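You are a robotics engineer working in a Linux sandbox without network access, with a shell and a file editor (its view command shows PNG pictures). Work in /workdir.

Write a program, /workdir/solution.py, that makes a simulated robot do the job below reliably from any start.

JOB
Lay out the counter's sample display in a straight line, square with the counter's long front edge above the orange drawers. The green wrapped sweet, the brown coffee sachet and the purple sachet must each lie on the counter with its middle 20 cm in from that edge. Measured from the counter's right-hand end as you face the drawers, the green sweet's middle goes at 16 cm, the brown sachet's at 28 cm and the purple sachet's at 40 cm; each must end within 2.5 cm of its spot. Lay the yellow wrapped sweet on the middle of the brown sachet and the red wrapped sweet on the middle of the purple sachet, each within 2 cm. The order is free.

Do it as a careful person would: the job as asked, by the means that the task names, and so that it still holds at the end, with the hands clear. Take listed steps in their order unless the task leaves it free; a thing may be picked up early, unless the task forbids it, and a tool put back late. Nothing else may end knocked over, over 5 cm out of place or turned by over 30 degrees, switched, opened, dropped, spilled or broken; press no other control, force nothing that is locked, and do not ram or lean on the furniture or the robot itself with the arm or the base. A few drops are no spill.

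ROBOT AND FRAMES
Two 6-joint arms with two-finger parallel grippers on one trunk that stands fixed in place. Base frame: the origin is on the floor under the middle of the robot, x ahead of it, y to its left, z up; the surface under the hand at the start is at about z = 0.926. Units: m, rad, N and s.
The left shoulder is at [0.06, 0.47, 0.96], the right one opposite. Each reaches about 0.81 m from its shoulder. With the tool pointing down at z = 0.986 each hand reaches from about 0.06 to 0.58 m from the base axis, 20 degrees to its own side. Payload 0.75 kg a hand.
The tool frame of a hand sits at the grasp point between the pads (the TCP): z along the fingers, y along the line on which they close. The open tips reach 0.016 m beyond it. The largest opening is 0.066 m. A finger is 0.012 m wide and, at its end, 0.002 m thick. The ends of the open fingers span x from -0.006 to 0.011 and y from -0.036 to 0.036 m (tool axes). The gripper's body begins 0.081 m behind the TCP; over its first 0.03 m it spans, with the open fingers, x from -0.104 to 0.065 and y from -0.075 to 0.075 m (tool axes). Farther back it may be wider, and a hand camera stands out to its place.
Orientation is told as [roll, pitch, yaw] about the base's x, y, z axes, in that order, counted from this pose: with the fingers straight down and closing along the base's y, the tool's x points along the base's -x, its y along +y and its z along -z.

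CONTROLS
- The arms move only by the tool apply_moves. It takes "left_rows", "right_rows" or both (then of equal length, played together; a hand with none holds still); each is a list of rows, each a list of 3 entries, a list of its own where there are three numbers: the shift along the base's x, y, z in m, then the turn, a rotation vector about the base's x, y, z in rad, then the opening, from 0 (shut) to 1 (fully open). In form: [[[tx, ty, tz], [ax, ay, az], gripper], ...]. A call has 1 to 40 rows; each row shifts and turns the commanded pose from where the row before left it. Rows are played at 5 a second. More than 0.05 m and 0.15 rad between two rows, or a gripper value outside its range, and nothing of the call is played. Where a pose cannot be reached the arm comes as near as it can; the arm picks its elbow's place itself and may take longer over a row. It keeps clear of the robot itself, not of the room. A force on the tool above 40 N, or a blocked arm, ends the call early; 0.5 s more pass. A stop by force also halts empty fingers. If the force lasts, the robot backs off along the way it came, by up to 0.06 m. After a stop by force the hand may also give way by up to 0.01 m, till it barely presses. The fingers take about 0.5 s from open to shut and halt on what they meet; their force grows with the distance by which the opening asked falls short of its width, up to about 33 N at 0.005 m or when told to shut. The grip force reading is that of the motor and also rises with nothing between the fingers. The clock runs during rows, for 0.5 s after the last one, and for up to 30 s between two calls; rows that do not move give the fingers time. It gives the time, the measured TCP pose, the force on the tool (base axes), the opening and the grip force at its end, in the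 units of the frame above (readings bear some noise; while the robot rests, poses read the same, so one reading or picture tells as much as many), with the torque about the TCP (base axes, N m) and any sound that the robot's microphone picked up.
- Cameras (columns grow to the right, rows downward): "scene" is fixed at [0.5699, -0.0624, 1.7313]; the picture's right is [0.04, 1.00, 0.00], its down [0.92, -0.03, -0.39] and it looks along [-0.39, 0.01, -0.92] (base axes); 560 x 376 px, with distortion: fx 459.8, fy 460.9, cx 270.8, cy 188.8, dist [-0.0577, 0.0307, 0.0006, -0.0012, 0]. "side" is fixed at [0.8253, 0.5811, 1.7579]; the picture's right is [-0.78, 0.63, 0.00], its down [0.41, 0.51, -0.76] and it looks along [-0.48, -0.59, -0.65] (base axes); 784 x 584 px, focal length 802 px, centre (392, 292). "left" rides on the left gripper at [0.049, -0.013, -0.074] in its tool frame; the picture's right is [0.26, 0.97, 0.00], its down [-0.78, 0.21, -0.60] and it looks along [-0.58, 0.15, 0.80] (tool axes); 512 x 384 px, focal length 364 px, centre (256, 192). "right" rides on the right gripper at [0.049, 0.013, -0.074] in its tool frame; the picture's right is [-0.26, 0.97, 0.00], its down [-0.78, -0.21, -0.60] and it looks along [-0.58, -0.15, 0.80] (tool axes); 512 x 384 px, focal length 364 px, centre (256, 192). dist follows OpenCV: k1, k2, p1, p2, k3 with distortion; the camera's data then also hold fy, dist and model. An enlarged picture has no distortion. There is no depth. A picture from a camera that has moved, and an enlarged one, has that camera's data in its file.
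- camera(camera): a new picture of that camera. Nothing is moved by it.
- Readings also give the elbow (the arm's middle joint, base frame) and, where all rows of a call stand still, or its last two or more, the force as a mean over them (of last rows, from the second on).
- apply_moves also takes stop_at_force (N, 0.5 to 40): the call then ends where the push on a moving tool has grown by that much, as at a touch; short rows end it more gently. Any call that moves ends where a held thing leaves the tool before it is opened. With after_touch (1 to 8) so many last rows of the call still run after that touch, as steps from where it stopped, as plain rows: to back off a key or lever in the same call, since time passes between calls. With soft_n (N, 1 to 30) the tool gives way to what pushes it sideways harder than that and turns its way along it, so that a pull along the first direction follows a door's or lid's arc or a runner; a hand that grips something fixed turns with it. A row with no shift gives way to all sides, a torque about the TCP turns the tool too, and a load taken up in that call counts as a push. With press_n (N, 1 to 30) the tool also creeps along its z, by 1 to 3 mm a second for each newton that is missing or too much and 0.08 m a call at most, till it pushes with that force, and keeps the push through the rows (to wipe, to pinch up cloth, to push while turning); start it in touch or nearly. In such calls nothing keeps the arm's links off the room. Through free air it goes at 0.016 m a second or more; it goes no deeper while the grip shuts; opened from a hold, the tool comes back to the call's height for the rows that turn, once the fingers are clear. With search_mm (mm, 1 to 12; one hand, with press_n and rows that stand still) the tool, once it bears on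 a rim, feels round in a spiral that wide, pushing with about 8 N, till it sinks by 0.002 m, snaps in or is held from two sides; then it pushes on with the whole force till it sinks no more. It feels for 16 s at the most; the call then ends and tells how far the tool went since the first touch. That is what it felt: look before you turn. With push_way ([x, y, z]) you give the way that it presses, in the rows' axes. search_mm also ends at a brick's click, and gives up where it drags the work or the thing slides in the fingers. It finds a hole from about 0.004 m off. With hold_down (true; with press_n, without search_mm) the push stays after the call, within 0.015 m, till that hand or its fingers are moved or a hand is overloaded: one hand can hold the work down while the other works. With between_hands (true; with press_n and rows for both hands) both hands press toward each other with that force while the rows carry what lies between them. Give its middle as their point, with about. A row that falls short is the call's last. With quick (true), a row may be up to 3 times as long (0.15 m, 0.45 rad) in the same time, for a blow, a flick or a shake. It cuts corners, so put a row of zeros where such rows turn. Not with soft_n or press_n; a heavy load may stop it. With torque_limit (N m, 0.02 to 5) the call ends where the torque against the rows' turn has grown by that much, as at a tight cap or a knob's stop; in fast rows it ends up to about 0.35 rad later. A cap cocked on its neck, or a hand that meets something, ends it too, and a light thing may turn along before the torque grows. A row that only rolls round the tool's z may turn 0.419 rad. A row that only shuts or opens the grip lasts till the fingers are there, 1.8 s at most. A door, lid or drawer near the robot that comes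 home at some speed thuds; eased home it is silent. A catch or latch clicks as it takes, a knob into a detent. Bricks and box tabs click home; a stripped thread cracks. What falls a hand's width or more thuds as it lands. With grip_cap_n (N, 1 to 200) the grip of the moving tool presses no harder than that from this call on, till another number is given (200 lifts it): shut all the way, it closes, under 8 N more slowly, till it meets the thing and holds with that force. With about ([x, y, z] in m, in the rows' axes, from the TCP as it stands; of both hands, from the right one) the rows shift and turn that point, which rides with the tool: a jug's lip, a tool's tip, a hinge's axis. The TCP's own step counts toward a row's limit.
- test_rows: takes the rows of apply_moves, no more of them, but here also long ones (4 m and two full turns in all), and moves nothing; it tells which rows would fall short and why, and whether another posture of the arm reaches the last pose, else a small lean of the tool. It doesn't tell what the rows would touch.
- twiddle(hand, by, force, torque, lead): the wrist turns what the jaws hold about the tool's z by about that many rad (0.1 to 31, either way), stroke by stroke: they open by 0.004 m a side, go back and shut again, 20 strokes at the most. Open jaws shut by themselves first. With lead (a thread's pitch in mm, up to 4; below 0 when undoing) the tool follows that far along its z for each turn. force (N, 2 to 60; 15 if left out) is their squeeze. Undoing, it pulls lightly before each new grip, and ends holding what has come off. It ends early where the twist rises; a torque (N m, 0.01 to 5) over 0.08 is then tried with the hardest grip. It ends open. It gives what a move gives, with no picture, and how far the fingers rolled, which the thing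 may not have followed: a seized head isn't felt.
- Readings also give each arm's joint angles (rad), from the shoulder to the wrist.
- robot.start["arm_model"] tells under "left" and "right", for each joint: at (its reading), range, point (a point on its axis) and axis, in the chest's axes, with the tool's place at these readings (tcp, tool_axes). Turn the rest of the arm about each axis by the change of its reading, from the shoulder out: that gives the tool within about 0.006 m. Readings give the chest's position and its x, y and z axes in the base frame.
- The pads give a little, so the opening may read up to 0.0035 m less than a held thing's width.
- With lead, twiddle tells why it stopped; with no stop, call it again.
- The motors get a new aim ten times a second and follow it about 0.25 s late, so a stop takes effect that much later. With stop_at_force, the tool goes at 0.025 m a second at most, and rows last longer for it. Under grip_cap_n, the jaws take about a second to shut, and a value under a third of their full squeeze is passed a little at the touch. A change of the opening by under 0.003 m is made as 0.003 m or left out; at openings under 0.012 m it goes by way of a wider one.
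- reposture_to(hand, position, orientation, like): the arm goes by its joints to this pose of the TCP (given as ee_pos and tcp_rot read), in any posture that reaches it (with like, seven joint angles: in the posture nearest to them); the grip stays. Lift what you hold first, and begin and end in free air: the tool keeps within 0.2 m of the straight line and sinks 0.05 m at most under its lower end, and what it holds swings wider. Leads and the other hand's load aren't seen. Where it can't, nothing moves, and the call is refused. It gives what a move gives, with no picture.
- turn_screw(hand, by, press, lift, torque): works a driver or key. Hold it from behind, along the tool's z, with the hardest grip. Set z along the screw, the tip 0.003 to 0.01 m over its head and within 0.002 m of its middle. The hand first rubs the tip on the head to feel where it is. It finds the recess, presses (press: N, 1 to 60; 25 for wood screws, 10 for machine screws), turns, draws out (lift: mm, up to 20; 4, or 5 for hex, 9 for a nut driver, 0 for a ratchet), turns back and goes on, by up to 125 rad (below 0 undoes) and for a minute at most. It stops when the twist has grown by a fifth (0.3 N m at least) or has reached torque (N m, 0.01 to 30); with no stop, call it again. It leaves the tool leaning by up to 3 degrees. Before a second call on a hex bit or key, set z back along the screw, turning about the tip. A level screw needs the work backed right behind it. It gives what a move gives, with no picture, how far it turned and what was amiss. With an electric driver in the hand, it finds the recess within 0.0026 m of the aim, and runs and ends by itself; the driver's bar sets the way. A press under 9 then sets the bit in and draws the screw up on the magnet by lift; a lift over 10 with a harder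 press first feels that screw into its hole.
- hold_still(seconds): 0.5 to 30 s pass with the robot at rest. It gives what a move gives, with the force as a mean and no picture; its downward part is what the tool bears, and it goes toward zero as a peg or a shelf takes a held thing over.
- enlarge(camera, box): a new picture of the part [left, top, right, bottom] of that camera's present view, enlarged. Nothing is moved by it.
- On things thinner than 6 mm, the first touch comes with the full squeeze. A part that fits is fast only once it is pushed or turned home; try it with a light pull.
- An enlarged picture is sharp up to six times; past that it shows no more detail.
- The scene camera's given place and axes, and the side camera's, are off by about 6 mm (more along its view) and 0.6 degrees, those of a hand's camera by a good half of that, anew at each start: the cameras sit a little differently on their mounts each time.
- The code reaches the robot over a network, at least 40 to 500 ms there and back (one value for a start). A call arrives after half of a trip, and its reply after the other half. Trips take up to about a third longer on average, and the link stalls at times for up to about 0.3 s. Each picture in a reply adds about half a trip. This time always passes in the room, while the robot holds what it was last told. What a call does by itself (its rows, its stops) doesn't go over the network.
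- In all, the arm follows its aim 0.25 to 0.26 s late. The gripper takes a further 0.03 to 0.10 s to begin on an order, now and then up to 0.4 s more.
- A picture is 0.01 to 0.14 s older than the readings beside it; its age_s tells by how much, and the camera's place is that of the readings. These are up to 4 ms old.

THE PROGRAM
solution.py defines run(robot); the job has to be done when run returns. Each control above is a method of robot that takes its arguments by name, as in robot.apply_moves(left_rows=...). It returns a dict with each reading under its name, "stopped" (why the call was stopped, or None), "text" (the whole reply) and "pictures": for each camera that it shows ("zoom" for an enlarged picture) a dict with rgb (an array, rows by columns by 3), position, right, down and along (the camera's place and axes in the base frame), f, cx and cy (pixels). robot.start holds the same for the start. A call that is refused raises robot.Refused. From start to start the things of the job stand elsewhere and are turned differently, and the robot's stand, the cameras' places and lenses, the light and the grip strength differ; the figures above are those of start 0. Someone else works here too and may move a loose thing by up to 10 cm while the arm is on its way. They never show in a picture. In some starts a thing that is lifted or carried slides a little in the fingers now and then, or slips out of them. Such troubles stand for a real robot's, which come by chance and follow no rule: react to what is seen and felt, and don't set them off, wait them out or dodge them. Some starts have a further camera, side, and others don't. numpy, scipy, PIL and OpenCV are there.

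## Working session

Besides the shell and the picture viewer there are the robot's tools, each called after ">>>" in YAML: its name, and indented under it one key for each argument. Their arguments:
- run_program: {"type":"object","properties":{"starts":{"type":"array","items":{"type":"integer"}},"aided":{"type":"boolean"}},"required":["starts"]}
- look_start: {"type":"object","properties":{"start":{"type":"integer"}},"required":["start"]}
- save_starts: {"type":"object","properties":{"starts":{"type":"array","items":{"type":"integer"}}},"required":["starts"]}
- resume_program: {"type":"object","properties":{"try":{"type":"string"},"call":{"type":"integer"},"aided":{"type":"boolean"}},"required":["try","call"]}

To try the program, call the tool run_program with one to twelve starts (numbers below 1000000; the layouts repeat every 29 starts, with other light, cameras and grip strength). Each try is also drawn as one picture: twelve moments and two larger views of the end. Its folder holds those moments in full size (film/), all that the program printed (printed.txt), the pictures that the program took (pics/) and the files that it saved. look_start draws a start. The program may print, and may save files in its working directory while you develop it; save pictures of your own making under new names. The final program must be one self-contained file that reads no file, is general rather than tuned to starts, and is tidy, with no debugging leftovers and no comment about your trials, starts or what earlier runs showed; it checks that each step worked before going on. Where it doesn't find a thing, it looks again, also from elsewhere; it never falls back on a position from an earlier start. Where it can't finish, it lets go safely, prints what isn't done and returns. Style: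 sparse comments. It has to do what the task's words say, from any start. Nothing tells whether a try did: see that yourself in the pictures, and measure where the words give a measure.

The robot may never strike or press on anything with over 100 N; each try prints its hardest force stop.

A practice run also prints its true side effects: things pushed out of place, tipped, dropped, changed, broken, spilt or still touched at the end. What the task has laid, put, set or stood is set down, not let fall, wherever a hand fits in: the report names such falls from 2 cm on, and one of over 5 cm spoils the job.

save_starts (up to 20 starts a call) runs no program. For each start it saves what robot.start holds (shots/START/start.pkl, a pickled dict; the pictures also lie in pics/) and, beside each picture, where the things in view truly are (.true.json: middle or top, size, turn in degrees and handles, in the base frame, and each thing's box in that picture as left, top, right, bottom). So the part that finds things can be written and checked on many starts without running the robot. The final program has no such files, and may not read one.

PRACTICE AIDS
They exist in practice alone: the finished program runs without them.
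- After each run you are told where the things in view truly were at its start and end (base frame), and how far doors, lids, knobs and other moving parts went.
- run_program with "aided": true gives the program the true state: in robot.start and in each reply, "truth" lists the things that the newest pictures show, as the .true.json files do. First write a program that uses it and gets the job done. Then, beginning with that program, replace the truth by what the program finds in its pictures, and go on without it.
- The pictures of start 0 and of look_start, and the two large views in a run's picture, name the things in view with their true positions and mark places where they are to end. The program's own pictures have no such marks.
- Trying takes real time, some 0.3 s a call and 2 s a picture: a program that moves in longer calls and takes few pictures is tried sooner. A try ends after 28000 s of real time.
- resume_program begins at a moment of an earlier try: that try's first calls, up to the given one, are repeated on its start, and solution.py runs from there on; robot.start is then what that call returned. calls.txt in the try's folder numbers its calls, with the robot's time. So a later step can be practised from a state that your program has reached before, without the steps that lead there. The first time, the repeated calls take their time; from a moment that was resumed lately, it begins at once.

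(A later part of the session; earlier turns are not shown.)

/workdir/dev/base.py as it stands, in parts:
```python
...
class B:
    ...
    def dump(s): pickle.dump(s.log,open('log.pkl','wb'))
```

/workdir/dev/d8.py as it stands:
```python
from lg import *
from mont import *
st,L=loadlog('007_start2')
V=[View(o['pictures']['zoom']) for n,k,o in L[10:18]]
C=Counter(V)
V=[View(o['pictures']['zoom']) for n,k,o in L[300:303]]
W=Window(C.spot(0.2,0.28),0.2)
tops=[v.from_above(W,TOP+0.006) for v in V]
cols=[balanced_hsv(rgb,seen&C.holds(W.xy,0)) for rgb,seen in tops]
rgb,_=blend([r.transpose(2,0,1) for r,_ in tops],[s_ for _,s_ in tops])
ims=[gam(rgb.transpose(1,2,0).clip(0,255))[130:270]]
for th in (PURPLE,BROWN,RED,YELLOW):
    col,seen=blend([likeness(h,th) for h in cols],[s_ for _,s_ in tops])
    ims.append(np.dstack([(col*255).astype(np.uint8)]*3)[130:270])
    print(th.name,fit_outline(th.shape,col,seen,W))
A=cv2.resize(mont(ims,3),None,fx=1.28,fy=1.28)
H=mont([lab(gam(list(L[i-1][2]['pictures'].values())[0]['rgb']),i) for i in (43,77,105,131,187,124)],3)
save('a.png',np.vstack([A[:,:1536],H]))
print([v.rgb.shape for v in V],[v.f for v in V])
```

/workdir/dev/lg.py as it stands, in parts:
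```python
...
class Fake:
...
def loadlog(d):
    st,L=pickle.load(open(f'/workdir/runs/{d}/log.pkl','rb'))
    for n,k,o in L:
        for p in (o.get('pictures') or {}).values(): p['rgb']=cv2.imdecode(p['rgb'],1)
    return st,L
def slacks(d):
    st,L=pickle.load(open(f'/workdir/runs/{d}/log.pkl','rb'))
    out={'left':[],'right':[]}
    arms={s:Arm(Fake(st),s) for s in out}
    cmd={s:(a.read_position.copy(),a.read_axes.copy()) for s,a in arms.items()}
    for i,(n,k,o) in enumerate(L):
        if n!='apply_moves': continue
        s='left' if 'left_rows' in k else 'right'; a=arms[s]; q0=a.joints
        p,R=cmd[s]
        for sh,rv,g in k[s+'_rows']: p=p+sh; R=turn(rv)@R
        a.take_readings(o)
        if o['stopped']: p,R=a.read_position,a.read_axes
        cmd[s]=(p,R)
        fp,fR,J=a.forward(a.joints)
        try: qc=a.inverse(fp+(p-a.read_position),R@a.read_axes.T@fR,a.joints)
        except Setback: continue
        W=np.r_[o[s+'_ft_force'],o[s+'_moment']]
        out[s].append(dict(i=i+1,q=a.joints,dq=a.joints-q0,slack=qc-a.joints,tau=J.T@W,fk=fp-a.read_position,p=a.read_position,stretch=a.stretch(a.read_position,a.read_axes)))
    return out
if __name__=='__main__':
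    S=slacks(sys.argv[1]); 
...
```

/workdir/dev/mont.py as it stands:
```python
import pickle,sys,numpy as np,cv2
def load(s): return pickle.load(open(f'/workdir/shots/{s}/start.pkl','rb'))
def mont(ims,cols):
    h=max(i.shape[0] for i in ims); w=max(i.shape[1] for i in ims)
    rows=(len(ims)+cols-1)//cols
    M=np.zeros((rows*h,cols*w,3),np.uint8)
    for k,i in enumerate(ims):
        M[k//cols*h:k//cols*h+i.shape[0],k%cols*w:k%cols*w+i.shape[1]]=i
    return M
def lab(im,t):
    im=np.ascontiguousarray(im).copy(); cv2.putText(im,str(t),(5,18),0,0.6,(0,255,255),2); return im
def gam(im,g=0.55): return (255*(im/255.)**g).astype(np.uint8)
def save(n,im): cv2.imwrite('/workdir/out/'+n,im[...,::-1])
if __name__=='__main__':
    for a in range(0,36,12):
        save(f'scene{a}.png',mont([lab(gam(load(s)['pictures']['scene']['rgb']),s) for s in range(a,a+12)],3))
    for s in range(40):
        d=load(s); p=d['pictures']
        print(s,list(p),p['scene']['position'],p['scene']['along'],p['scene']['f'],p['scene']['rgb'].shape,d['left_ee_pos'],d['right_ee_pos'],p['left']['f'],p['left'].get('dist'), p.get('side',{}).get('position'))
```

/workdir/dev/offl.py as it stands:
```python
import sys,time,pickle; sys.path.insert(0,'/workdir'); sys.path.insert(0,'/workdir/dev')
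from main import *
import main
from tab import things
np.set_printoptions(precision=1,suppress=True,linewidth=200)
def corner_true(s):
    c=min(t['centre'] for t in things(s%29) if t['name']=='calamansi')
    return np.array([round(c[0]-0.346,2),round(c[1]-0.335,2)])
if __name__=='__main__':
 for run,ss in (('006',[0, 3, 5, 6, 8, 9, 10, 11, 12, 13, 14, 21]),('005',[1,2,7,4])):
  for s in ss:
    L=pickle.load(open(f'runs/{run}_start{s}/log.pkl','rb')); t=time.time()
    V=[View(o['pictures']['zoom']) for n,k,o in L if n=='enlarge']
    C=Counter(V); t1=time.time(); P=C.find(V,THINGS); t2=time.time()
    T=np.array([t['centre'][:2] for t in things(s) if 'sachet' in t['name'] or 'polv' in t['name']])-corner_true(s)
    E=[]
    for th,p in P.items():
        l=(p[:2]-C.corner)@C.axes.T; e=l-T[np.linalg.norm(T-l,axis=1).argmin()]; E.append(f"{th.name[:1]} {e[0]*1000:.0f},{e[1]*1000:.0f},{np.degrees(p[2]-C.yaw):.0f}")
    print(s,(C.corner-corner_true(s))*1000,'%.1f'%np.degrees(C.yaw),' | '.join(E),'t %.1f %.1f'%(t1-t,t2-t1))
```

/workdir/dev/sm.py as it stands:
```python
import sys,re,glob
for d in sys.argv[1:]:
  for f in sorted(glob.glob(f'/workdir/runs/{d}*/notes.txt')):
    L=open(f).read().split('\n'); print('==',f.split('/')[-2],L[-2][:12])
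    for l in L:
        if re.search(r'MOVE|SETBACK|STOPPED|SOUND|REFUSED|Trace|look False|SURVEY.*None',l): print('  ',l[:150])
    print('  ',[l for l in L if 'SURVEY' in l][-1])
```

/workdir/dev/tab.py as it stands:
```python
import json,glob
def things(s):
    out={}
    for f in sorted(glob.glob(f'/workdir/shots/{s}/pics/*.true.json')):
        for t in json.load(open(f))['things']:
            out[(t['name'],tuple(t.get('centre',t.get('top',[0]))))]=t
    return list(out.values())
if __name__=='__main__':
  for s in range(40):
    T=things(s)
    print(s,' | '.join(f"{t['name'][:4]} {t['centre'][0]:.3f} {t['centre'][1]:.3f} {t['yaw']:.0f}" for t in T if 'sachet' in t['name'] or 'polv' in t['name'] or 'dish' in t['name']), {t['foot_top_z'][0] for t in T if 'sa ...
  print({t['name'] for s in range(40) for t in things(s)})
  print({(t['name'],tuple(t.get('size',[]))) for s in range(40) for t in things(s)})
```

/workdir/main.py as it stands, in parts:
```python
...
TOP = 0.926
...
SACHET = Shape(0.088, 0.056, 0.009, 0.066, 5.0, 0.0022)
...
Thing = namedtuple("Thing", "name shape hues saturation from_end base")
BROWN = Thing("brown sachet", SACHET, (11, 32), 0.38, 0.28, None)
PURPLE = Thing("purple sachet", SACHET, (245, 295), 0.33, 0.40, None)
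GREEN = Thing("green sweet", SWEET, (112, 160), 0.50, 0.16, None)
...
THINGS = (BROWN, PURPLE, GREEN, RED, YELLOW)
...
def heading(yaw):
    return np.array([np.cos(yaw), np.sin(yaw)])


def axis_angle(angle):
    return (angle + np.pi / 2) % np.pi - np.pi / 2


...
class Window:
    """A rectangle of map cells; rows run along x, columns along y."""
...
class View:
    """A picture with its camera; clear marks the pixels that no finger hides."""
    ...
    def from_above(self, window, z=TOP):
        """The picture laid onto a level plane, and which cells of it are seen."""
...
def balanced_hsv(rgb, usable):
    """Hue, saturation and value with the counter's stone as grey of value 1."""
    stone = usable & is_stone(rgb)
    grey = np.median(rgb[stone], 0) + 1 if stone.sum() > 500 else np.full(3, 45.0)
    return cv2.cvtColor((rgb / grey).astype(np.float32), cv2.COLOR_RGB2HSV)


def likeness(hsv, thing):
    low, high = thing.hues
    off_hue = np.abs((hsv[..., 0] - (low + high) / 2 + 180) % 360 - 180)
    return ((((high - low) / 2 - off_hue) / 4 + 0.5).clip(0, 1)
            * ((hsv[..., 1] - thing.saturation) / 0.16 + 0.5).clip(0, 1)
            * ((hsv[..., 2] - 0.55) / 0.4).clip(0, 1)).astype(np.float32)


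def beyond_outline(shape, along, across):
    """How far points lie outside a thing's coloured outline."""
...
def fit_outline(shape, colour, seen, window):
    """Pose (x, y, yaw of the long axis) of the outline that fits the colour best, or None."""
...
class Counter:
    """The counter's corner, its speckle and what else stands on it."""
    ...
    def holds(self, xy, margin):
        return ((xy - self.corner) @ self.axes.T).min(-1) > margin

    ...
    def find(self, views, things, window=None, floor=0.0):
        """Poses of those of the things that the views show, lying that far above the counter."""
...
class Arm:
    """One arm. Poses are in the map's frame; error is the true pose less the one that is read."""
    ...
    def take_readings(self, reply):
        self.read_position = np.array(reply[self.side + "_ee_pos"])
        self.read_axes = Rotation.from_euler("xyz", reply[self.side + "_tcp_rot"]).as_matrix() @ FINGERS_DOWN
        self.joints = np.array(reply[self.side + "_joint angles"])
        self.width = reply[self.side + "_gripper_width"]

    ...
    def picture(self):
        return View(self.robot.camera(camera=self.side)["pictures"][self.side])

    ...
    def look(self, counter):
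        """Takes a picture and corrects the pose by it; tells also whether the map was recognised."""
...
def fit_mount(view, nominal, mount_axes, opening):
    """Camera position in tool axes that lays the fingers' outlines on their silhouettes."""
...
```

```bash
cd /workdir && python3 dev/sm.py 009; grep -v "look True" runs/009_start21/notes.txt | cut -c1-135 | sed -n '5,105p'
```

```text
== 009_start21  347.6 #226 
     19.8 #14 MOVE brown sachet left yaw -0 lean 31 roll 0 cost 3.8 from (453.5 29.5 -0) to (360.0 25.0 -0)
     35.9 #18 SETBACK the brown sachet is not where it was
     48.2 #24 MOVE brown sachet left yaw -0 lean 31 roll 0 cost 3.7 from (452.5 29.5 -0) to (360.0 25.0 -0)
     60.1 #30 SETBACK the brown sachet is not where it was
     66.4 #35 MOVE brown sachet left yaw 0 lean 31 roll 0 cost 3.8 from (452.5 29.5 0) to (360.0 25.0 -0)
     93.0 #52   look False [15.4 13.3  0.1] [-1.   0.   2.8] tip 14.7
    106.9 #64 MOVE brown sachet right yaw -1 lean 31 roll 0 cost 1.5 from (362.0 25.0 -1) to (495.0 -105.0 -0)
    146.9 #91 MOVE purple sachet left yaw -0 lean 31 roll -9 cost 2.5 from (340.5 172.5 -0) to (495.0 15.0 -0)
    172.1 #107   look False [16.1 12.6  0.8] [-1.  -0.   2.8] tip 15.5
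    185.8 #118 MOVE red sweet right yaw 89 lean 31 roll -5 cost 1.8 from (318.0 -318.5 89) to (491.9 14.3 90)
    229.6 #147 MOVE yellow sweet right yaw -90 lean 0 roll 0 cost 1.7 from (359.5 -75.5 90) to (400.0 -75.0 -0)
    270.6 #173 MOVE green sweet right yaw -90 lean 0 roll 0 cost 0.0 from (321.5 -114.5 90) to (495.0 -225.0 -0)
    309.8 #199 MOVE yellow sweet right yaw -0 lean 10 roll 0 cost 0.6 from (397.5 -74.5 -0) to (496.5 -102.5 -0)
    347.6 #226 SURVEY b(201.5 282.5 -0) p(189.7 399.6 -5) g(201.3 159.0 -1) r(189.7 401.8 87) y(205.4 280.5 -0)
== 009_start5  351.2 #213 
     20.4 #14 MOVE brown sachet right yaw -0 lean 31 roll 0 cost 2.8 from (333.5 53.5 -0) to (474.7 -36.8 -0)
     38.6 #18 SETBACK the brown sachet is not where it was
     51.6 #24 MOVE brown sachet left yaw -1 lean 10 roll 0 cost 5.7 from (384.9 48.1 -1) to (340.4 44.3 -0)
     90.9 #50 MOVE brown sachet left yaw -1 lean 31 roll -9 cost 3.6 from (338.7 44.0 -1) to (474.7 -36.8 -0)
    134.0 #77 MOVE purple sachet left yaw 0 lean 18 roll 0 cost 0.8 from (318.5 238.5 0) to (475.7 83.2 -0)
    174.5 #103 MOVE green sweet right yaw 88 lean 10 roll 0 cost 0.4 from (364.1 -52.6 88) to (473.8 -156.8 -0)
    217.2 #129 MOVE red sweet right yaw 89 lean 31 roll 0 cost 3.4 from (377.0 -181.5 89) to (380.0 -6.0 -0)
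    264.4 #158 MOVE red sweet left yaw -1 lean 25 roll 0 cost 0.9 from (378.5 -7.8 -1) to (476.5 82.5 -0)
    305.7 #184 MOVE yellow sweet right yaw 88 lean 31 roll 0 cost 1.5 from (307.3 -66.4 88) to (473.7 -36.9 90)
    332.7 #199   look False [ -8.6 -12.9  -1.5] [-0.7 -3.6  3.2] tip 20.3
    351.2 #213 SURVEY b(202.0 279.1 -6) p(200.8 399.3 0) g(201.0 160.2 -1) r(201.6 399.8 -1) y(202.8 278.3 90)
  19.8 #5   move [ 100.  760. 1136.] miss [ 0.3  3.5 -1.3] [ 0.2 -0.1 -0.2] l tip 192.6 w 66.0 F [ -1.4 -12.2 -10.7] g 0.1
  19.8 #6 mount left [-3.2  3.8  3.8]
  19.8 #14 SURVEY b(158.5 414.5 -0) p(45.5 557.5 0) g(26.5 270.5 90) r(23.0 66.4 89) y(64.0 309.5 89)
  19.8 #14 MOVE brown sachet left yaw -0 lean 31 roll 0 cost 3.8 from (453.5 29.5 -0) to (360.0 25.0 -0)
  33.7 #15   move [ 376.6   29.5 1004.4] miss [ 1.5 -1.1  1.6] [-0.2 -0.3  0.4] l tip 61.5 w 66.0 F [-8.3 19.3 -2.6] g 0.1
  35.9 #17   move [413.2  29.5 984.4] miss [ 1.6 -3.7  1.4] [-0.5  0.1  0.1] l tip 41.1 w 66.0 F [-11.   19.1  -3.7] g 0.2
  35.9 #18   find bNone
  35.9 #18 SETBACK the brown sachet is not where it was
  42.9 #19   move [ 240. -560. 1116.] miss [-0.6 -0.5  0.2] [-0.9  0.3 -0.3] r tip 173.7 w 66.0 F [-0.3  1.3  3.7] g 0.0
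  44.3 #20   move [ 415.    25.6 1014.6] miss [ 1.  -3.7  4.6]  l tip 74.0 w 66.0 F [-1.3  3.  -8.7] g 0.1
  48.2 #21   move [ 240.  560. 1116.] miss [ 0.4 -2.3 -2. ] [ 0.6 -0.2 -0.2] l tip 171.7 w 66.0 F [ -6.5  -4.  -10. ] g 0.0
  48.2 #24 SURVEY b(157.5 414.5 -0) p(45.5 557.5 -0) g(26.5 270.5 90) r(23.0 66.5 89) y(64.0 309.5 89)
  48.2 #24 MOVE brown sachet left yaw -0 lean 31 roll 0 cost 3.7 from (452.5 29.5 -0) to (360.0 25.0 -0)
  55.3 #25   move [ 375.6   29.5 1004.4] miss [-0.6  2.9  4.7] [-0.9  0.3  0.3] l tip 64.2 w 66.0 F [-7.3 19.6 -5.8] g 0.0
  57.7 #27   move [412.3  29.5 984.4] miss [ 2.  -2.2 -0.5] [-0.1 -0.4  0.1] l tip 39.5 w 66.0 F [-10.3  19.7  -5.5] g 0.0
  57.7 #28   find b(453.1 30.8 2)
  60.1 #29   move [448.9  30.7 961.4] miss [-0.8 -3.   0.2] [-0.5 -0.2 -0.5] l tip 16.9 w 66.0 F [-12.2  19.8  -4. ] g 0.0
  60.1 #30   find bNone
  60.1 #30 SETBACK the brown sachet is not where it was
  62.4 #31   move [ 447.9   27.9 1014.7] miss [0.2 0.9 1.1]  l tip 70.8 w 66.0 F [-14.8  24.4  -7.2] g 0.1
  66.4 #32   move [ 240.  560. 1116.] miss [ 1.7  4.3 -1. ] [ 1.  -0.3 -0.2] l tip 172.4 w 66.0 F [-6.  -4.  -9.3] g 0.0
  66.4 #35 SURVEY b(157.5 414.5 0) p(45.5 557.5 -0) g(26.5 270.5 90) r(23.0 66.5 89) y(64.0 309.5 89)
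  66.4 #35 MOVE brown sachet left yaw 0 lean 31 roll 0 cost 3.8 from (452.5 29.5 0) to (360.0 25.0 -0)
  73.5 #36   move [ 375.6   29.5 1004.4] miss [ 0.1 -0.1  0.1] [-0.6  0.5  0.1] l tip 59.8 w 66.0 F [-7.2 20.4 -5.3] g 0.0
  76.0 #38   move [412.3  29.5 984.4] miss [-0.  -1.6  3.7] [-0.2 -0.4 -0.2] l tip 43.6 w 66.0 F [-10.   18.7  -2.8] g 0.0
  76.0 #39   find b(453.3 30.8 2)
  78.3 #40   move [448.9  30.7 961.4] miss [ 1.4 -3.5  0.4] [-0.6  0.4 -0.1] l tip 17.1 w 66.0 F [-13.1  19.9  -2.5] g 0.1
  78.3 #41   find bNone
  80.0 #42   move [448.9  30.7 956.4] miss [ 1.6 -1.1 -0.8] [-0.   0.  -0.1] l tip 11.1 w 66.0 F [ 15.2 -26.2   1.5] g 0.2
  81.3 #43   move [448.9  30.7 949.7] miss [-0.7  0.  -1.1] [ 0.1  0.  -0.1] l tip 4.2 w 66.0 F [ 15.8 -25.6   1.8] g 0.1
  82.4 #44   move [448.9  30.7 946.6] miss [-0.2 -0.4  1.6] [-0.2 -0.5  0.1] l tip 3.7 w 66.0 F [  6.7 -10.4   3.4] g 0.0
  83.4 #45   move [448.9  30.7 946.6] miss [-1.3 -1.6  2. ] [-0.2  0.1  0.2] l tip 4.1 w 66.0 F [-10.   15.9  -2.3] g 0.1
  84.5 #46   move [448.9  30.7 946.6] miss [ 0.7  1.2 -1.6] [ 0.4 -0.1 -0.1] l tip 0.3 w 66.0 F [  6.4 -13.    2.2] g 0.0
  89.6 #49   grip (0.0,) {'grip_cap_n': 5.0} l tip 1.0 w 51.8 F [ 2.3 -2.   0. ] g 4.4
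  90.9 #50   move [449.8  32.  958.5] miss [ 0.7 -1.2  2.6]  l tip 16.6 w 51.8 F [ 1.5 -0.2 -8.7] g 4.3
  93.0 #51   move [356.4  25.  958.3] miss [1.6 2.3 0.8] [-0.1 -0.3  0.2] l tip 14.7 w 51.8 F [  9.1 -22.5   0.5] g 4.5
  93.0 #52   look False [15.4 13.3  0.1] [-1.   0.   2.8] tip 14.7
  94.4 #53   move [356.4  25.  955.3] miss [-1.1 -4.2  2.5] [-0.7 -0.  -0.1] l tip 13.2 w 51.8 F [-3.3  7.4  1.4] g 4.2
  95.4 #54   move [356.4  25.  955.3] miss [-1.3 -0.7 -2.5] [ 0.3 -0.2 -0.6] l tip 8.3 w 51.8 F [  8.  -20.9   0.5] g 4.9
  96.5 #55   move [356.4  25.  947.9] miss [-0.6 -1.4  0.3] [ 0.1  0.1 -0.3] l tip 3.8 w 51.8 F [ 0.3 -2.6  5.5] g 3.8
  97.6 #56   move [356.4  25.  945.3] miss [ 0.8  0.4 -0.7] [ 0.1 -0.2  0.1] l tip 0.2 w 51.8 F [ 3.  -7.1  7.9] g 4.1
  99.9 #58   grip (0.066,) {} l tip 0.3 w 66.0 F [ 2.2 -7.7  0.3] g 0.1
 101.8 #59   move [358.2  26.  984.4] miss [-1.  -0.5  1.8]  l tip 41.6 w 66.0 F [-0.2 -0.1 -9. ] g 0.0
 103.2 #60   move [ 357.2   25.5 1014.7] miss [-2.2  0.7  1.9]  l tip 71.5 w 66.0 F [ 0.7 -0.8 -9.2] g 0.2
 106.9 #61   move [ 240.  560. 1116.] miss [-0.4  6.9  6.6] [ 1.  -0.4  0.1] l tip 180.0 w 66.0 F [ -6.1  -4.9 -10.8] g 0.1
 106.9 #64 SURVEY b(67.0 410.0 -1) p(45.5 557.5 -0) g(26.5 270.8 90) r(23.0 66.5 89) y(64.1 309.5 89)
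 106.9 #64 MOVE brown sachet right yaw -1 lean 31 roll 0 cost 1.5 from (362.0 25.0 -1) to (495.0 -105.0 -0)
 114.0 #65   move [ 285.1   26.5 1004.4] miss [2.3 4.  0.2] [ 0.3 -0.2 -0.1] r tip 60.1 w 66.0 F [ -5.8 -24.9  -7.3] g 0.0
 116.2 #67   move [321.8  25.8 984.4] miss [-2.6  3.2  1.5] [0.4 0.  0.3] r tip 41.3 w 66.0 F [ 6.8 25.3  3.2] g 0.1
 116.2 #68   find b(360.6 25.2 -1)
 118.5 #69   move [358.4  25.2 961.4] miss [-0.6  0.4 -0.3] [ 0.2  0.2 -0.3] r tip 16.6 w 66.0 F [ -6.5 -14.   -0.6] g 0.0
 118.5 #70   find b(370.3 24.7 -3)
 120.1 #71   move [358.4  25.1 956.4] miss [ 1.9  0.2 -0.6] [-0.1 -0.1  0.3] r tip 11.3 w 66.0 F [ -9.1 -22.5  -4.6] g 0.0
 121.4 #72   move [358.4  25.1 949.8] miss [ 0.9 -0.9 -2.1] [-0.4  0.   0. ] r tip 3.0 w 66.0 F [2.4 5.6 6.4] g 0.1
 122.5 #73   move [358.4  25.1 946.6] miss [ 0.1 -0.7 -1.7] [-0.1 -0.2 -0.1] r tip 0.4 w 66.0 F [ 5.8 14.5  3.4] g 0.1
 127.2 #76   grip (0.0,) {'grip_cap_n': 5.0} r tip 0.9 w 52.1 F [-3.3 -9.9 -0.1] g 4.3
 129.3 #77   move [357.6  25.1 971.4] miss [-1.3 -0.2  0.6]  r tip 27.4 w 52.3 F [ 0.4  0.  -8.1] g 3.2
 132.4 #78   move [ 491.4 -105.   971.3] miss [-1.6 -0.6  0.7] [0.1 0.  0.1] r tip 27.6 w 52.3 F [13.  17.5  0.9] g 3.4
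 134.2 #80   move [ 491.4 -105.   955.3] miss [ 0.  -1.  -1.6] [-0.4 -0.2  0.2] r tip 9.1 w 52.3 F [1.4 4.2 5.4] g 2.9
 135.2 #81   move [ 491.4 -105.   948.2] miss [ 0.3 -0.8 -0.4] [ 0.1 -0.3  0.4] r tip 3.4 w 52.6 F [4.3 5.7 8.2] g 3.1
 136.3 #82   move [ 491.4 -105.   945.3] miss [ 0.3 -0.1  2.2] [-0.  -0.1  0.3] r tip 3.1 w 52.6 F [-12.1 -15.4  -0.1] g 3.6
 137.4 #83   move [ 491.4 -105.   945.3] miss [0.7 1.2 0.3] [ 0.2 -0.3  0. ] r tip 1.1 w 52.6 F [-5.7 -6.7  2.7] g 3.0
 139.9 #85   grip (0.066,) {} r tip 0.6 w 66.0 F [4.  4.4 2.3] g 0.1
 141.8 #86   move [ 491.8 -103.   984.6] miss [-0.3 -0.1  2.2]  r tip 42.2 w 66.0 F [-1.4 -1.6 -9.8] g 0.1
 143.2 #87   move [ 491.5 -103.1 1014.6] miss [-1.4  0.   3. ]  r tip 73.0 w 66.0 F [-1.  -1.6 -9.9] g 0.1
 146.9 #88   move [ 240. -560. 1116.] miss [-4.3 -5.3 -4.1] [-1.1  0.3  0.4] r tip 169.3 w 66.0 F [ -5.1   5.9 -10.6] g 0.1
 146.9 #91 SURVEY b(201.5 282.5 -0) p(45.5 557.5 -0) g(26.5 270.8 90) r(23.0 66.5 89) y(64.0 309.5 89)
 146.9 #91 MOVE purple sachet left yaw -0 lean 31 roll -9 cost 2.5 from (340.5 172.5 -0) to (495.0 15.0 -0)
 153.0 #92   move [ 263.6  172.5 1004.4] miss [ 3.3 -4.1  3.2] [-1.  -0.1 -0.1] l tip 62.6 w 66.0 F [-3.7 11.7 -2.6] g 0.0
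 155.2 #94   move [300.3 172.5 984.4] miss [ 1.2 -2.6  0.5] [-0.4 -0.3 -0. ] l tip 40.3 w 66.0 F [-2.6  0.8  5.3] g 0.0
 155.2 #95   find p(339.9 172.1 1)
 157.5 #96   move [336.9 172.  961.4] miss [ 1.  -4.8 -0.4] [-0.1 -0.2 -0.7] l tip 16.5 w 66.0 F [-7.2 11.  -2.2] g 0.1
 158.6 #97   move [336.9 172.  961.4] miss [ 0.9 -1.5 -1.2] [-0.2  0.2  0.1] l tip 15.6 w 66.0 F [  7.1 -13.6  -2.6] g 0.1
 158.6 #98   find p(339.5 172.5 0)
 160.1 #99   move [336.9 172.5 956.4] miss [ 0.6 -0.1  1.4] [-0.2 -0.  -0.1] l tip 13.3 w 66.0 F [  5.8 -10.4   0.8] g 0.0
 161.3 #100   move [336.9 172.5 950.5] miss [ 0.2  0.1 -0.7] [ 0.5 -0.  -0.3] l tip 5.1 w 66.0 F [ 0.2 -1.   6.7] g 0.0
 162.4 #101   move [336.9 172.5 946.6] miss [ 0.4 -0.1 -0.6] [ 0.1 -0.3  0.1] l tip 1.5 w 66.0 F [ 0.  -1.2  6.7] g 0.0
 167.3 #104   grip (0.0,) {'grip_cap_n': 5.0} l tip 1.8 w 51.6 F [ 0.5 -1.9 -0.1] g 4.6
 168.6 #105   move [337.2 171.9 959.2] miss [ 0.  -0.6  1.1]  l tip 15.8 w 51.6 F [  0.1  -1.6 -10.2] g 4.6
 172.1 #106   move [491.5  16.9 962.7] miss [ 1.7 -2.   0.4] [-0.2 -0.  -0.3] l tip 15.5 w 51.6 F [-16.9  21.   -4.9] g 4.9
 172.1 #107   look False [16.1 12.6  0.8] [-1.  -0.   2.8] tip 15.5
 173.5 #108   move [491.5  16.9 959.7] miss [ 0.5 -0.6 -2.1] [-0.2 -0.1 -0.1] l tip 9.9 w 51.6 F [ 17.5 -22.9   2.2] g 4.6
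 174.6 #109   move [491.5  16.9 952.5] miss [ 1.  -0.2  4.2] [-0.3 -0.4  0. ] l tip 8.9 w 51.6 F [ 5.7 -7.   3.7] g 4.8
 175.6 #110   move [491.5  16.9 952.1] miss [-1.1 -1.  -2.3] [ 0.  -0.  -0.2] l tip 2.2 w 51.6 F [ 3.8 -4.5  7.2] g 4.6
 178.2 #112   grip (0.066,) {} l tip 1.3 w 65.3 F [ 13.1 -19.9   5.9] g 0.1
 180.1 #113   move [489.5  14.  988.7] miss [-1.1  1.2  1.3]  l tip 41.2 w 65.5 F [-1.2  1.2 -8.6] g 0.2
 181.5 #114   move [ 488.4   15.2 1018.7] miss [-1.1  0.4 -3.9]  l tip 66.1 w 65.5 F [-17.9  23.6  -8.8] g 0.1
 185.8 #115   move [ 240.  560. 1116.] miss [ 0.6  6.2 -2.6] [ 1.5  0.4 -0.1] l tip 170.5 w 65.5 F [ -5.6  -4.2 -10.1] g 0.1
 185.8 #118 SURVEY b(201.5 282.5 0) p(196.9 399.3 -5) g(26.5 270.5 90) r(23.0 66.5 89) y(64.5 309.5 90)
 185.8 #118 MOVE red sweet right yaw 89 lean 31 roll -5 cost 1.8 from (318.0 -318.5 89) to (491.9 14.3 90)
 192.5 #119   move [ 316.8 -395.3 1004.4] miss [0.9 0.8 0.1] [-0.5 -0.1 -0.2] r tip 60.1 w 42.0 F [-9.7  1.  -5.5] g 0.0
 194.7 #121   move [ 317.3 -358.7  984.4] miss [0.9 2.3 1.7] [ 0.3 -0.8  0.4] r tip 41.5 w 42.0 F [10.1 -2.6  4.6] g 0.1
 194.7 #122   find r(318.5 -312.1 -90)
 197.0 #123   move [ 318.4 -322.1  965.4] miss [ 1.3  2.3 -0.4] [ 0.1 -0.3 -0.3] r tip 20.5 w 42.0 F [ 2.  -2.1  7.3] g 0.0
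 197.0 #124   find r(319.5 -309.5 90)
 198.5 #125   move [ 319.5 -322.1  960.4] miss [ 0.1 -0.9 -2.3] [-0.3  0.3 -0.1] r tip 13.6 w 42.0 F [-8.3 -1.4 -1.5] g 0.1
 199.8 #126   move [ 319.5 -322.1  951.2] miss [ 0.6  0.8 -0.1] [ 0.2  0.5 -0.1] r tip 6.6 w 42.0 F [ 1.2 -1.8  6.7] g 0.1
 200.8 #127   move [ 319.5 -322.1  947.6] miss [0.6 0.2 0.1] [-0.  -0.1  0.2] r tip 3.3 w 42.0 F [ 2.  -0.1  7.9] g 0.0
 205.6 #130   grip (0.0,) {'grip_cap_n': 4.0} r tip 2.8 w 24.7 F [-1.6 -1.6  1.3] g 5.2
 207.3 #131   move [ 320.  -322.5  973.2] miss [ 0.1 -1.  -1.8]  r tip 27.0 w 24.7 F [  0.2   1.3 -10.1] g 5.0
 212.4 #132   move [490.9  10.7 974.1] miss [-2.9 -0.6 -0.9] [ 0.7 -0.1 -0.1] r tip 28.0 w 24.7 F [-19.1 -17.7  -6.6] g 4.6
```

View /workdir/runs/009_start21/film.png

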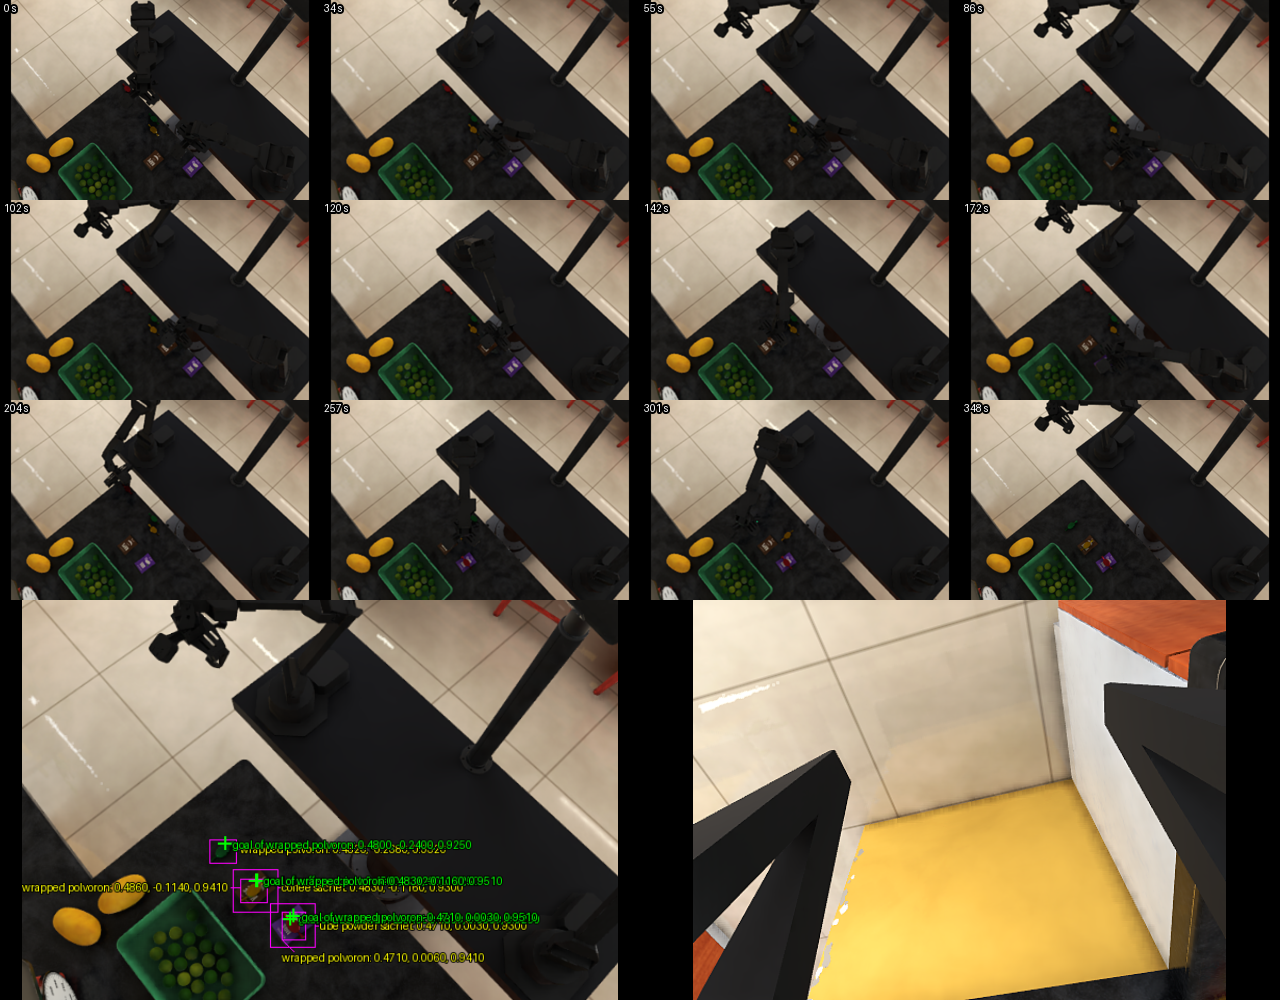

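```bash
cd /workdir && grep -v "look True" runs/009_start21/notes.txt | cut -c1-135 | sed -n '106,118p'; cd dev; cat > replay.py <<'E'
from lg import *
from mont import *
def replay(d,upto=None):
    """yields (call number, arm, view, ok) for hand looks"""
    st,L=loadlog(d)
    R=Fake(st); arms={s:Arm(R,s) for s in('left','right')}
    Z=[]; C=None; P=None; pend=[]
    for i,(n,k,o) in enumerate(L,1):
        if upto and i>upto: break
        if n!='enlarge' and Z:
            if C is None: C=Counter(Z)
            P=C.find(Z,THINGS); Z=[]
        if n=='apply_moves': arms['left' if 'left_rows' in k else 'right'].take_readings(o)
        elif n=='enlarge': Z.append(View(o['pictures']['zoom']))
        elif n=='camera':
            A=arms[k['camera']]; R.pic=o
            if C is None:
                m,c=fit_mount(A.picture(),A.nominal_mount,A.mount_axes,A.width)
                if c>0.25: A.mount=m
            else:
                v,ok=A.look(C); yield i,A,v,ok,C,P
if __name__=='__main__':
    d=sys.argv[1]; th={t.name[0]:t for t in THINGS}[sys.argv[2]]; want=[int(a) for a in sys.argv[3:]]; ims=[]
    for i,A,v,ok,C,P in replay(d,max(want)):
        if i in want:
            W=Window(P[th],0.085); rgb,seen=v.from_above(W,TOP+0.006); hsv=balanced_hsv(rgb,seen&C.holds(W.xy,0))
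            col=likeness(hsv,th)
            z=lambda a:cv2.resize(a,(384,384))
            ims.append(np.hstack([lab(gam(v.rgb.astype(np.uint8)),i),z(gam((rgb*seen[...,None]).astype(np.uint8))),z(np.dstack([col*255*seen,col*255*seen,col*255*seen+60*~seen]).astype(np.uint8))]))
            print(i,ok,C.find([v],[th],W).get(th),P[th])
    save('a.png',np.vstack(ims))
E
python3 replay.py 009_start21 b 18 30 70
```

```text
 213.8 #134   move [490.9  10.7 967.1] miss [0.5 1.1 1.1] [ 0.1  0.3 -0.4] r tip 23.0 w 24.7 F [-20.1 -18.   -5.8] g 5.2
 215.1 #135   move [490.9  10.7 961. ] miss [-0.1  1.   0.3] [0.  0.2 0.1] r tip 16.1 w 24.7 F [ 4.8  4.8 -2.2] g 5.0
 216.1 #136   move [490.9  10.7 957.1] miss [0.1 0.6 4.3] [ 0.1 -0.1  0.1] r tip 16.1 w 24.7 F [22.7 20.4  3.8] g 5.5
 217.2 #137   move [490.9  10.7 957.1] miss [1.  0.5 3.1] [ 0.5 -0.2  0. ] r tip 14.9 w 24.7 F [ 9.8 10.2  3.2] g 4.9
 218.3 #138   move [490.9  10.7 957.1] miss [ 1.  -0.3  1.3] [ 0.1 -0.4  0. ] r tip 13.1 w 24.7 F [2.7 2.6 5.1] g 5.6
 219.8 #139   move [490.9  10.7 957.1] miss [ 0.4  0.5 -2. ] [-0.   0.3 -0. ] r tip 9.9 w 25.0 F [-9.8 -9.1  2.5] g 3.4
 222.4 #141   grip (0.042,) {} r tip 10.8 w 42.0 F [-13.8 -12.1  -4.7] g 0.2
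 224.1 #142   move [490.9  11.  985.8] miss [ 0.4 -1.5 -0.2]  r tip 39.6 w 42.0 F [-3.2 -3.6 -9.4] g 0.0
 225.5 #143   move [ 491.3    9.5 1016. ] miss [ 1.4  0.2 -3.3]  r tip 66.7 w 42.0 F [-24.2 -21.2  -9.1] g 0.0
 229.6 #144   move [ 240. -560. 1116.] miss [-1.6 -2.2 -9.3] [ 0.4  0.6 -0.2] r tip 164.4 w 66.0 F [ -5.5   5.5 -11.3] g 0.1
 229.6 #147 SURVEY b(201.5 282.5 -0) p(189.7 399.6 -5) g(26.5 270.5 90) r(189.7 401.8 87) y(64.5 309.5 90)
 229.6 #147 MOVE yellow sweet right yaw -90 lean 0 roll 0 cost 1.7 from (359.5 -75.5 90) to (400.0 -75.0 -0)
 237.2 #148   move [ 359.5  -48.5 1002. ] miss [-1.1  3.2  3.4] [ 0.9 -0.9  0.1] r tip 63.0 w 42.0 F [-12.7 -19.9  -8.8] g 0.1
18 True [0.5 0.  0. ] [0.5 0.  0. ]
30 True None [0.5 0.  0. ]
70 True [ 0.4  0.  -0.1] [ 0.4  0.  -0. ]
```

View /workdir/out/a.png

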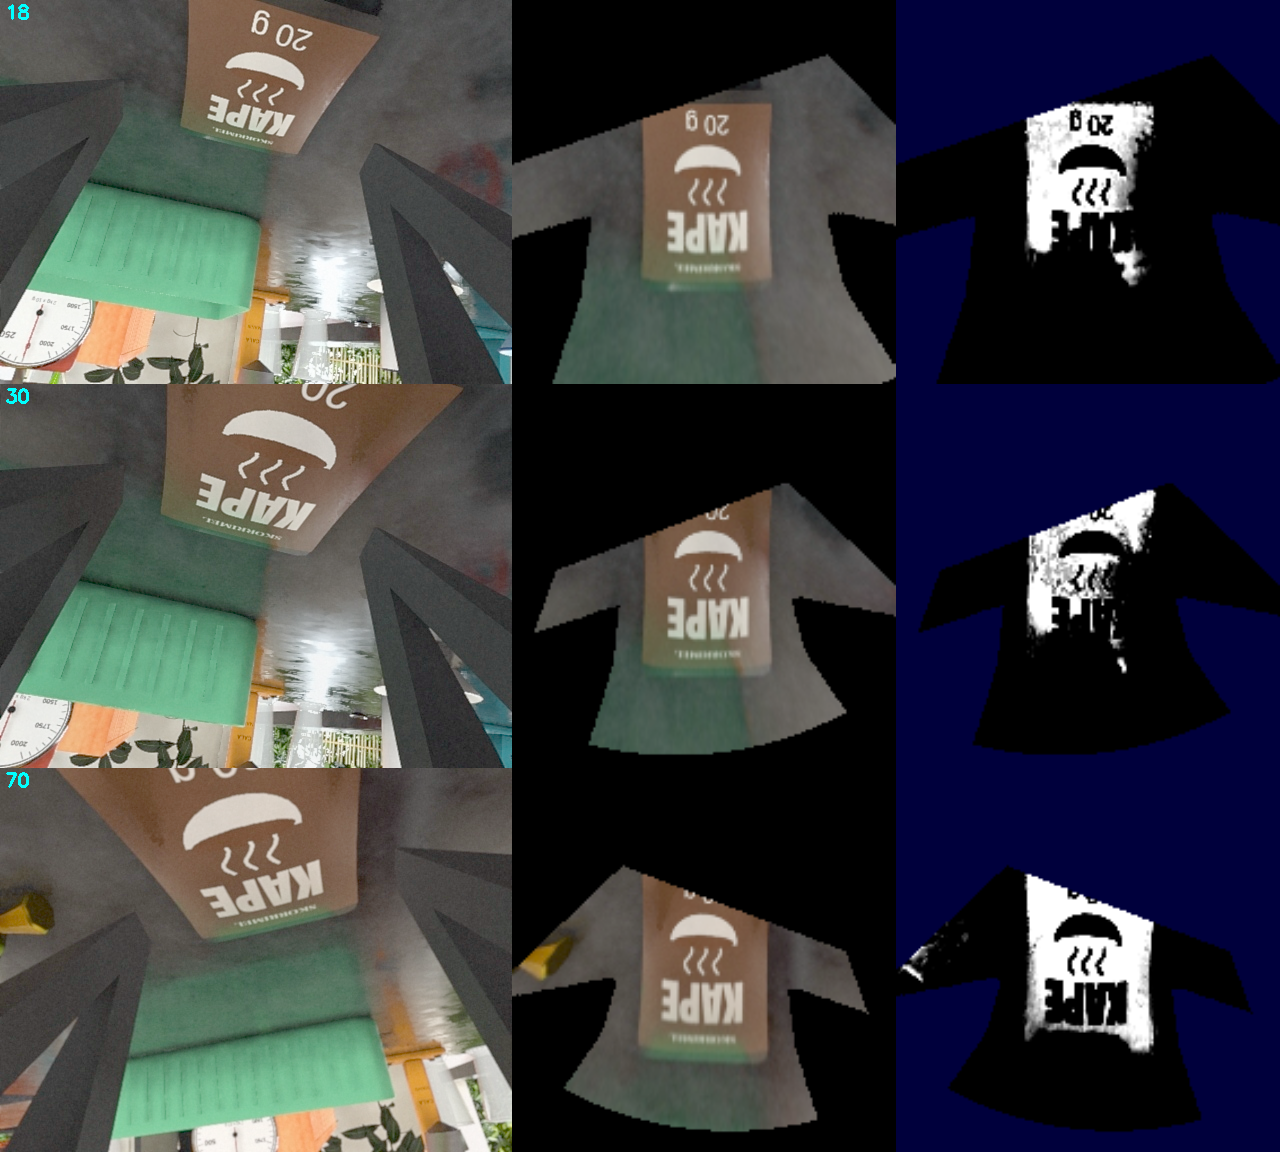

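```bash
cd /workdir/dev; cat > cache.py <<'E'
from replay import *
import re,os
def build(d):
    f=f'/workdir/out/cache_{d}.pkl'
    if os.path.exists(f): return pickle.load(open(f,'rb'))
    N=open(f'/workdir/runs/{d}/notes.txt').read().split('\n')
    want={int(m[1]):m[2] for l in N for m in [re.search(r'#(\d+)   find (\w)',l)] if m}
    out=[]
    for i,A,v,ok,C,P in replay(d):
        th={t.name[0]:t for t in THINGS}.get(want.get(i))
        if th in P and A.width>th.shape.width+0.006:
            W=Window(P[th],0.085); rgb,seen=v.from_above(W,TOP+0.006)
            out.append(dict(d=d,i=i,name=th.name,pose=P[th],rgb=rgb,seen=seen,surface=C.holds(W.xy,0),near=C.holds(W.xy,-0.025),tip=A.tip_height))
    pickle.dump(out,open(f,'wb')); return out
def thing(n): return [t for t in THINGS if t.name==n][0]
if __name__=='__main__':
  for d in sys.argv[1:]:
    for c in build(d):
        th=thing(c['name'])
        if th.shape is not SACHET: continue
        W=Window(c['pose'],0.085); hsv=balanced_hsv(c['rgb'],c['seen']&c['surface'])
        l=W.xy-c['pose'][:2]; b=beyond_outline(th.shape,l@heading(c['pose'][2]),l@heading(c['pose'][2]+np.pi/2))
        I=hsv[(b<-0.002)&(b>-0.008)&c['seen']]; O=hsv[(b>0.004)&(b<0.012)&c['seen']]
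        f=lambda a,q:np.array2string(np.percentile(a,q),precision=2)
        print(d,c['i'],th.name[0],'hue',np.percentile(I[:,0],[10,50,80]).round(),'sat',f(I[:,1],[20,50]),'chr',f(I[:,1]*I[:,2],[20,50]),'| out sat',f(O[:,1],[50,90]),'chr',f(O[:,1]*O[:,2],[50,90]))
E
python3 cache.py 007_start2 009_start5 009_start21
```

```text
007_start2 23 b hue [ 15. 325. 340.] sat [0.1  0.13] chr [0.11 0.13] | out sat [0.19 0.61] chr [0.18 1.32]
007_start2 33 b hue [19. 21. 22.] sat [0.49 0.56] chr [1.02 1.17] | out sat [0.03 0.08] chr [0.03 0.07]
007_start2 35 b hue [17. 19. 22.] sat [0.43 0.48] chr [0.84 0.98] | out sat [0.04 0.09] chr [0.03 0.08]
007_start2 36 b hue [17. 19. 22.] sat [0.44 0.5 ] chr [0.87 1.01] | out sat [0.04 0.11] chr [0.03 0.09]
007_start2 64 p hue [262. 268. 269.] sat [0.5  0.62] chr [1.86 2.07] | out sat [0.04 0.09] chr [0.04 0.08]
007_start2 67 p hue [261. 267. 268.] sat [0.49 0.62] chr [1.78 2.05] | out sat [0.03 0.07] chr [0.03 0.08]
007_start2 69 p hue [260. 266. 268.] sat [0.48 0.62] chr [1.73 1.92] | out sat [0.04 0.06] chr [0.04 0.08]
009_start5 18 b hue [ 18. 191. 252.] sat [0.03 0.07] chr [0.03 0.07] | out sat [0.07 0.51] chr [0.07 0.93]
009_start5 28 b hue [18. 20. 22.] sat [0.53 0.57] chr [1.09 1.21] | out sat [0.05 0.13] chr [0.05 0.09]
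009_start5 30 b hue [13. 19. 20.] sat [0.47 0.55] chr [0.96 1.09] | out sat [0.07 0.12] chr [0.06 0.09]
009_start5 54 b hue [13. 17. 22.] sat [0.33 0.54] chr [0.76 1.08] | out sat [0.11 0.14] chr [0.1  0.15]
009_start5 56 b hue [ 8. 17. 34.] sat [0.27 0.46] chr [0.59 0.92] | out sat [0.1  0.14] chr [0.09 0.17]
009_start5 81 p hue [262. 266. 268.] sat [0.53 0.63] chr [1.84 2.38] | out sat [0.05 0.08] chr [0.05 0.07]
009_start5 83 p hue [257. 264. 266.] sat [0.47 0.61] chr [1.68 2.25] | out sat [0.04 0.13] chr [0.04 0.1 ]
009_start21 18 b hue [ 5. 14. 38.] sat [0.32 0.45] chr [0.67 0.96] | out sat [0.15 0.26] chr [0.16 0.25]
009_start21 28 b hue [ 6. 15. 42.] sat [0.3  0.43] chr [0.62 0.9 ] | out sat [0.14 0.27] chr [0.15 0.25]
009_start21 30 b hue [  9.  33. 347.] sat [0.26 0.39] chr [0.52 0.73] | out sat [0.18 0.31] chr [0.2  0.29]
009_start21 39 b hue [ 7. 14. 36.] sat [0.32 0.44] chr [0.64 0.92] | out sat [0.13 0.27] chr [0.14 0.25]
009_start21 41 b hue [  9.  31. 345.] sat [0.26 0.39] chr [0.55 0.76] | out sat [0.18 0.28] chr [0.2  0.26]
009_start21 68 b hue [15. 17. 22.] sat [0.36 0.5 ] chr [0.71 1.07] | out sat [0.1  0.26] chr [0.09 0.19]
009_start21 70 b hue [14. 17. 42.] sat [0.32 0.45] chr [0.57 0.95] | out sat [0.1  0.22] chr [0.1  0.19]
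009_start21 95 p hue [264. 266. 267.] sat [0.49 0.64] chr [1.65 2.11] | out sat [0.04 0.11] chr [0.03 0.09]
009_start21 98 p hue [259. 265. 268.] sat [0.44 0.57] chr [1.26 1.73] | out sat [0.04 0.14] chr [0.04 0.1 ]
```

```bash
cd /workdir; sed -i 's/SACHET, (11, 32), 0.38, 0.28/SACHET, (2, 38), 0.25, 0.28/; s/SACHET, (245, 295), 0.33, 0.40/SACHET, (240, 295), 0.28, 0.40/' main.py; cd dev; cat > ev.py <<'E'
from cache import *
for d in sys.argv[1:]:
    o=[]
    for c in build(d):
        th=thing(c['name']); W=Window(c['pose'],0.085); hsv=balanced_hsv(c['rgb'],c['seen']&c['surface'])
        p=fit_outline(th.shape,likeness(hsv,th)*c['seen']*c['near'],c['seen'],W); P=c['pose']
        o.append(f"{c['i']}{th.name[0]}:"+('NONE' if p is None else '%.0f,%.0f,%.0f'%(1000*(p-P)[:2]@heading(P[2]),1000*(p-P)[:2]@heading(P[2]+np.pi/2),np.degrees(axis_angle(p[2]-P[2])))))
    print(d,' '.join(o))
E
python3 ev.py 007_start2 009_start5 009_start21; cd ..; python3 dev/offl.py | cut -c1-70; python3 dev/d8.py 2>/dev/null
```

```text
007_start2 23b:-19,-49,-3 33b:1,0,-1 35b:2,0,-0 36b:2,0,-0 64p:0,0,-0 67p:1,-0,0 69p:2,-0,-0 92g:-2,0,0 95g:-2,0,1 97g:-2,0,1 120r:3,0,2 122r:8,-1,3 124r:9,-0,1 155y:-6,-0,0 157y:-7,0,-0 159y:-8,0,2 176y:-6,-0,0 178y:-8,0,2 180y:-9,0,2 212r:20,3,2 218r:18,3,1 219r:18,3,1 238r:20,3,2 241r:18,4,1 243r:19,3,2 265r:2,0,1 267r:6,1,1 268r:6,1,1 282r:2,0,1 284r:6,1,1 285r:7,1,1
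009_start5 18b:49,-5,0 28b:0,-1,1 30b:1,-0,0 54b:-1,-0,1 56b:-4,-1,1 81p:-1,0,0 83p:-1,0,0 107g:3,-0,1 109g:3,-1,1 133r:6,-0,1 136r:8,-0,1 162r:5,1,1 164r:6,1,1 188y:5,-0,1 190y:7,0,2
009_start21 18b:-1,-0,0 28b:-0,-0,-0 30b:5,-0,0 39b:-0,-0,-0 41b:6,0,1 68b:-2,-0,-0 70b:-2,-0,-1 95p:-0,-0,0 98p:-0,0,-0 122r:7,-0,1 124r:9,-1,1 151y:-1,0,-2 153y:-2,1,-1 177g:-1,-0,1 179g:-2,-0,1 203y:4,0,-0 205y:6,0,0
0 [-2.3 -5. ] -0.1 b 2,5,0 | p 2,7,0 | g -0,6,89 | r 0,1,89 | y -1,3,8
3 [2.5 6. ] 0.7 b 4,-4,-1 | p 6,-5,-1 | g 6,-4,88 | r 4,-3,89 | y 5,-3
5 [ -5.1 -15. ] -0.2 b 0,-2,0 | p 1,-5,0 | g -1,-1,89 | r -1,-1,89 | y
6 [ 2.2 14. ] 0.2 b 2,2,-0 | p 2,3,-0 | g 1,2,89 | r 1,1,89 | y 1,2,89
8 [-5.8  7. ] 0.0 b -0,-5,-0 | p -0,-6,-0 | g -1,-4,90 | r -1,-2,90 | 
9 [ 0. -3.] -0.0 b 2,1,0 | p 2,1,0 | g 1,-0,89 | r 2,-2,90 | y 1,-1,89
10 [ 3.1 -1. ] 0.4 b 0,-1,-0 | p 1,-1,-0 | g 0,-3,-90 | r -0,-3,90 | y
11 [11.5 -9.7] 0.6 b 1,2,-1 | p 2,3,0 | g -0,-1,89 | r 2,-4,89 | y 1,-
12 [ 13.3 -10. ] 0.2 b 1,3,1 | p 1,3,-0 | g 1,0,90 | r 2,-2,90 | y -0,
13 [ 2.2 13. ] 0.2 b 1,-1,1 | p 1,0,-0 | g 1,-2,90 | r 1,-3,90 | y -0,
14 [-4.5  5. ] -0.3 b 1,-2,0 | p 0,-3,0 | g -0,-3,89 | r -1,-4,90 | y 
21 [16.  15.7] 0.1 b -0,-5,-0 | p -0,-4,-0 | g -1,-4,90 | r -0,-3,90 |
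1 [8. 4.] -0.0 b 1,1,0 | p 1,1,0 | g 1,0,89 | r 0,-1,90 | y 1,-2,90 t 
2 [-9.5  4. ] -0.3 b 3,1,0 | p 4,1,0 | g 3,1,89 | r 4,-1,90 | y 4,-0,9
7 [4.5 4. ] -0.3 b 1,2,0 | p 2,4,0 | g 1,3,89 | r 0,-0,89 | y 1,1,90 t
4 [17.7  1.1] 0.4 b 3,-2,-0 | p 2,-2,-0 | g 3,-3,90 | r 2,-3,-90 | y 3
purple sachet [ 0.4  0.  -0. ]
brown sachet [ 0.4 -0.1  0. ]
red sweet [ 0.4  0.  -0. ]
yellow sweet [ 0.4 -0.1  0. ]
[(375, 560, 3), (375, 560, 3), (375, 560, 3)] [837.0, 813.0, 788.9]
```

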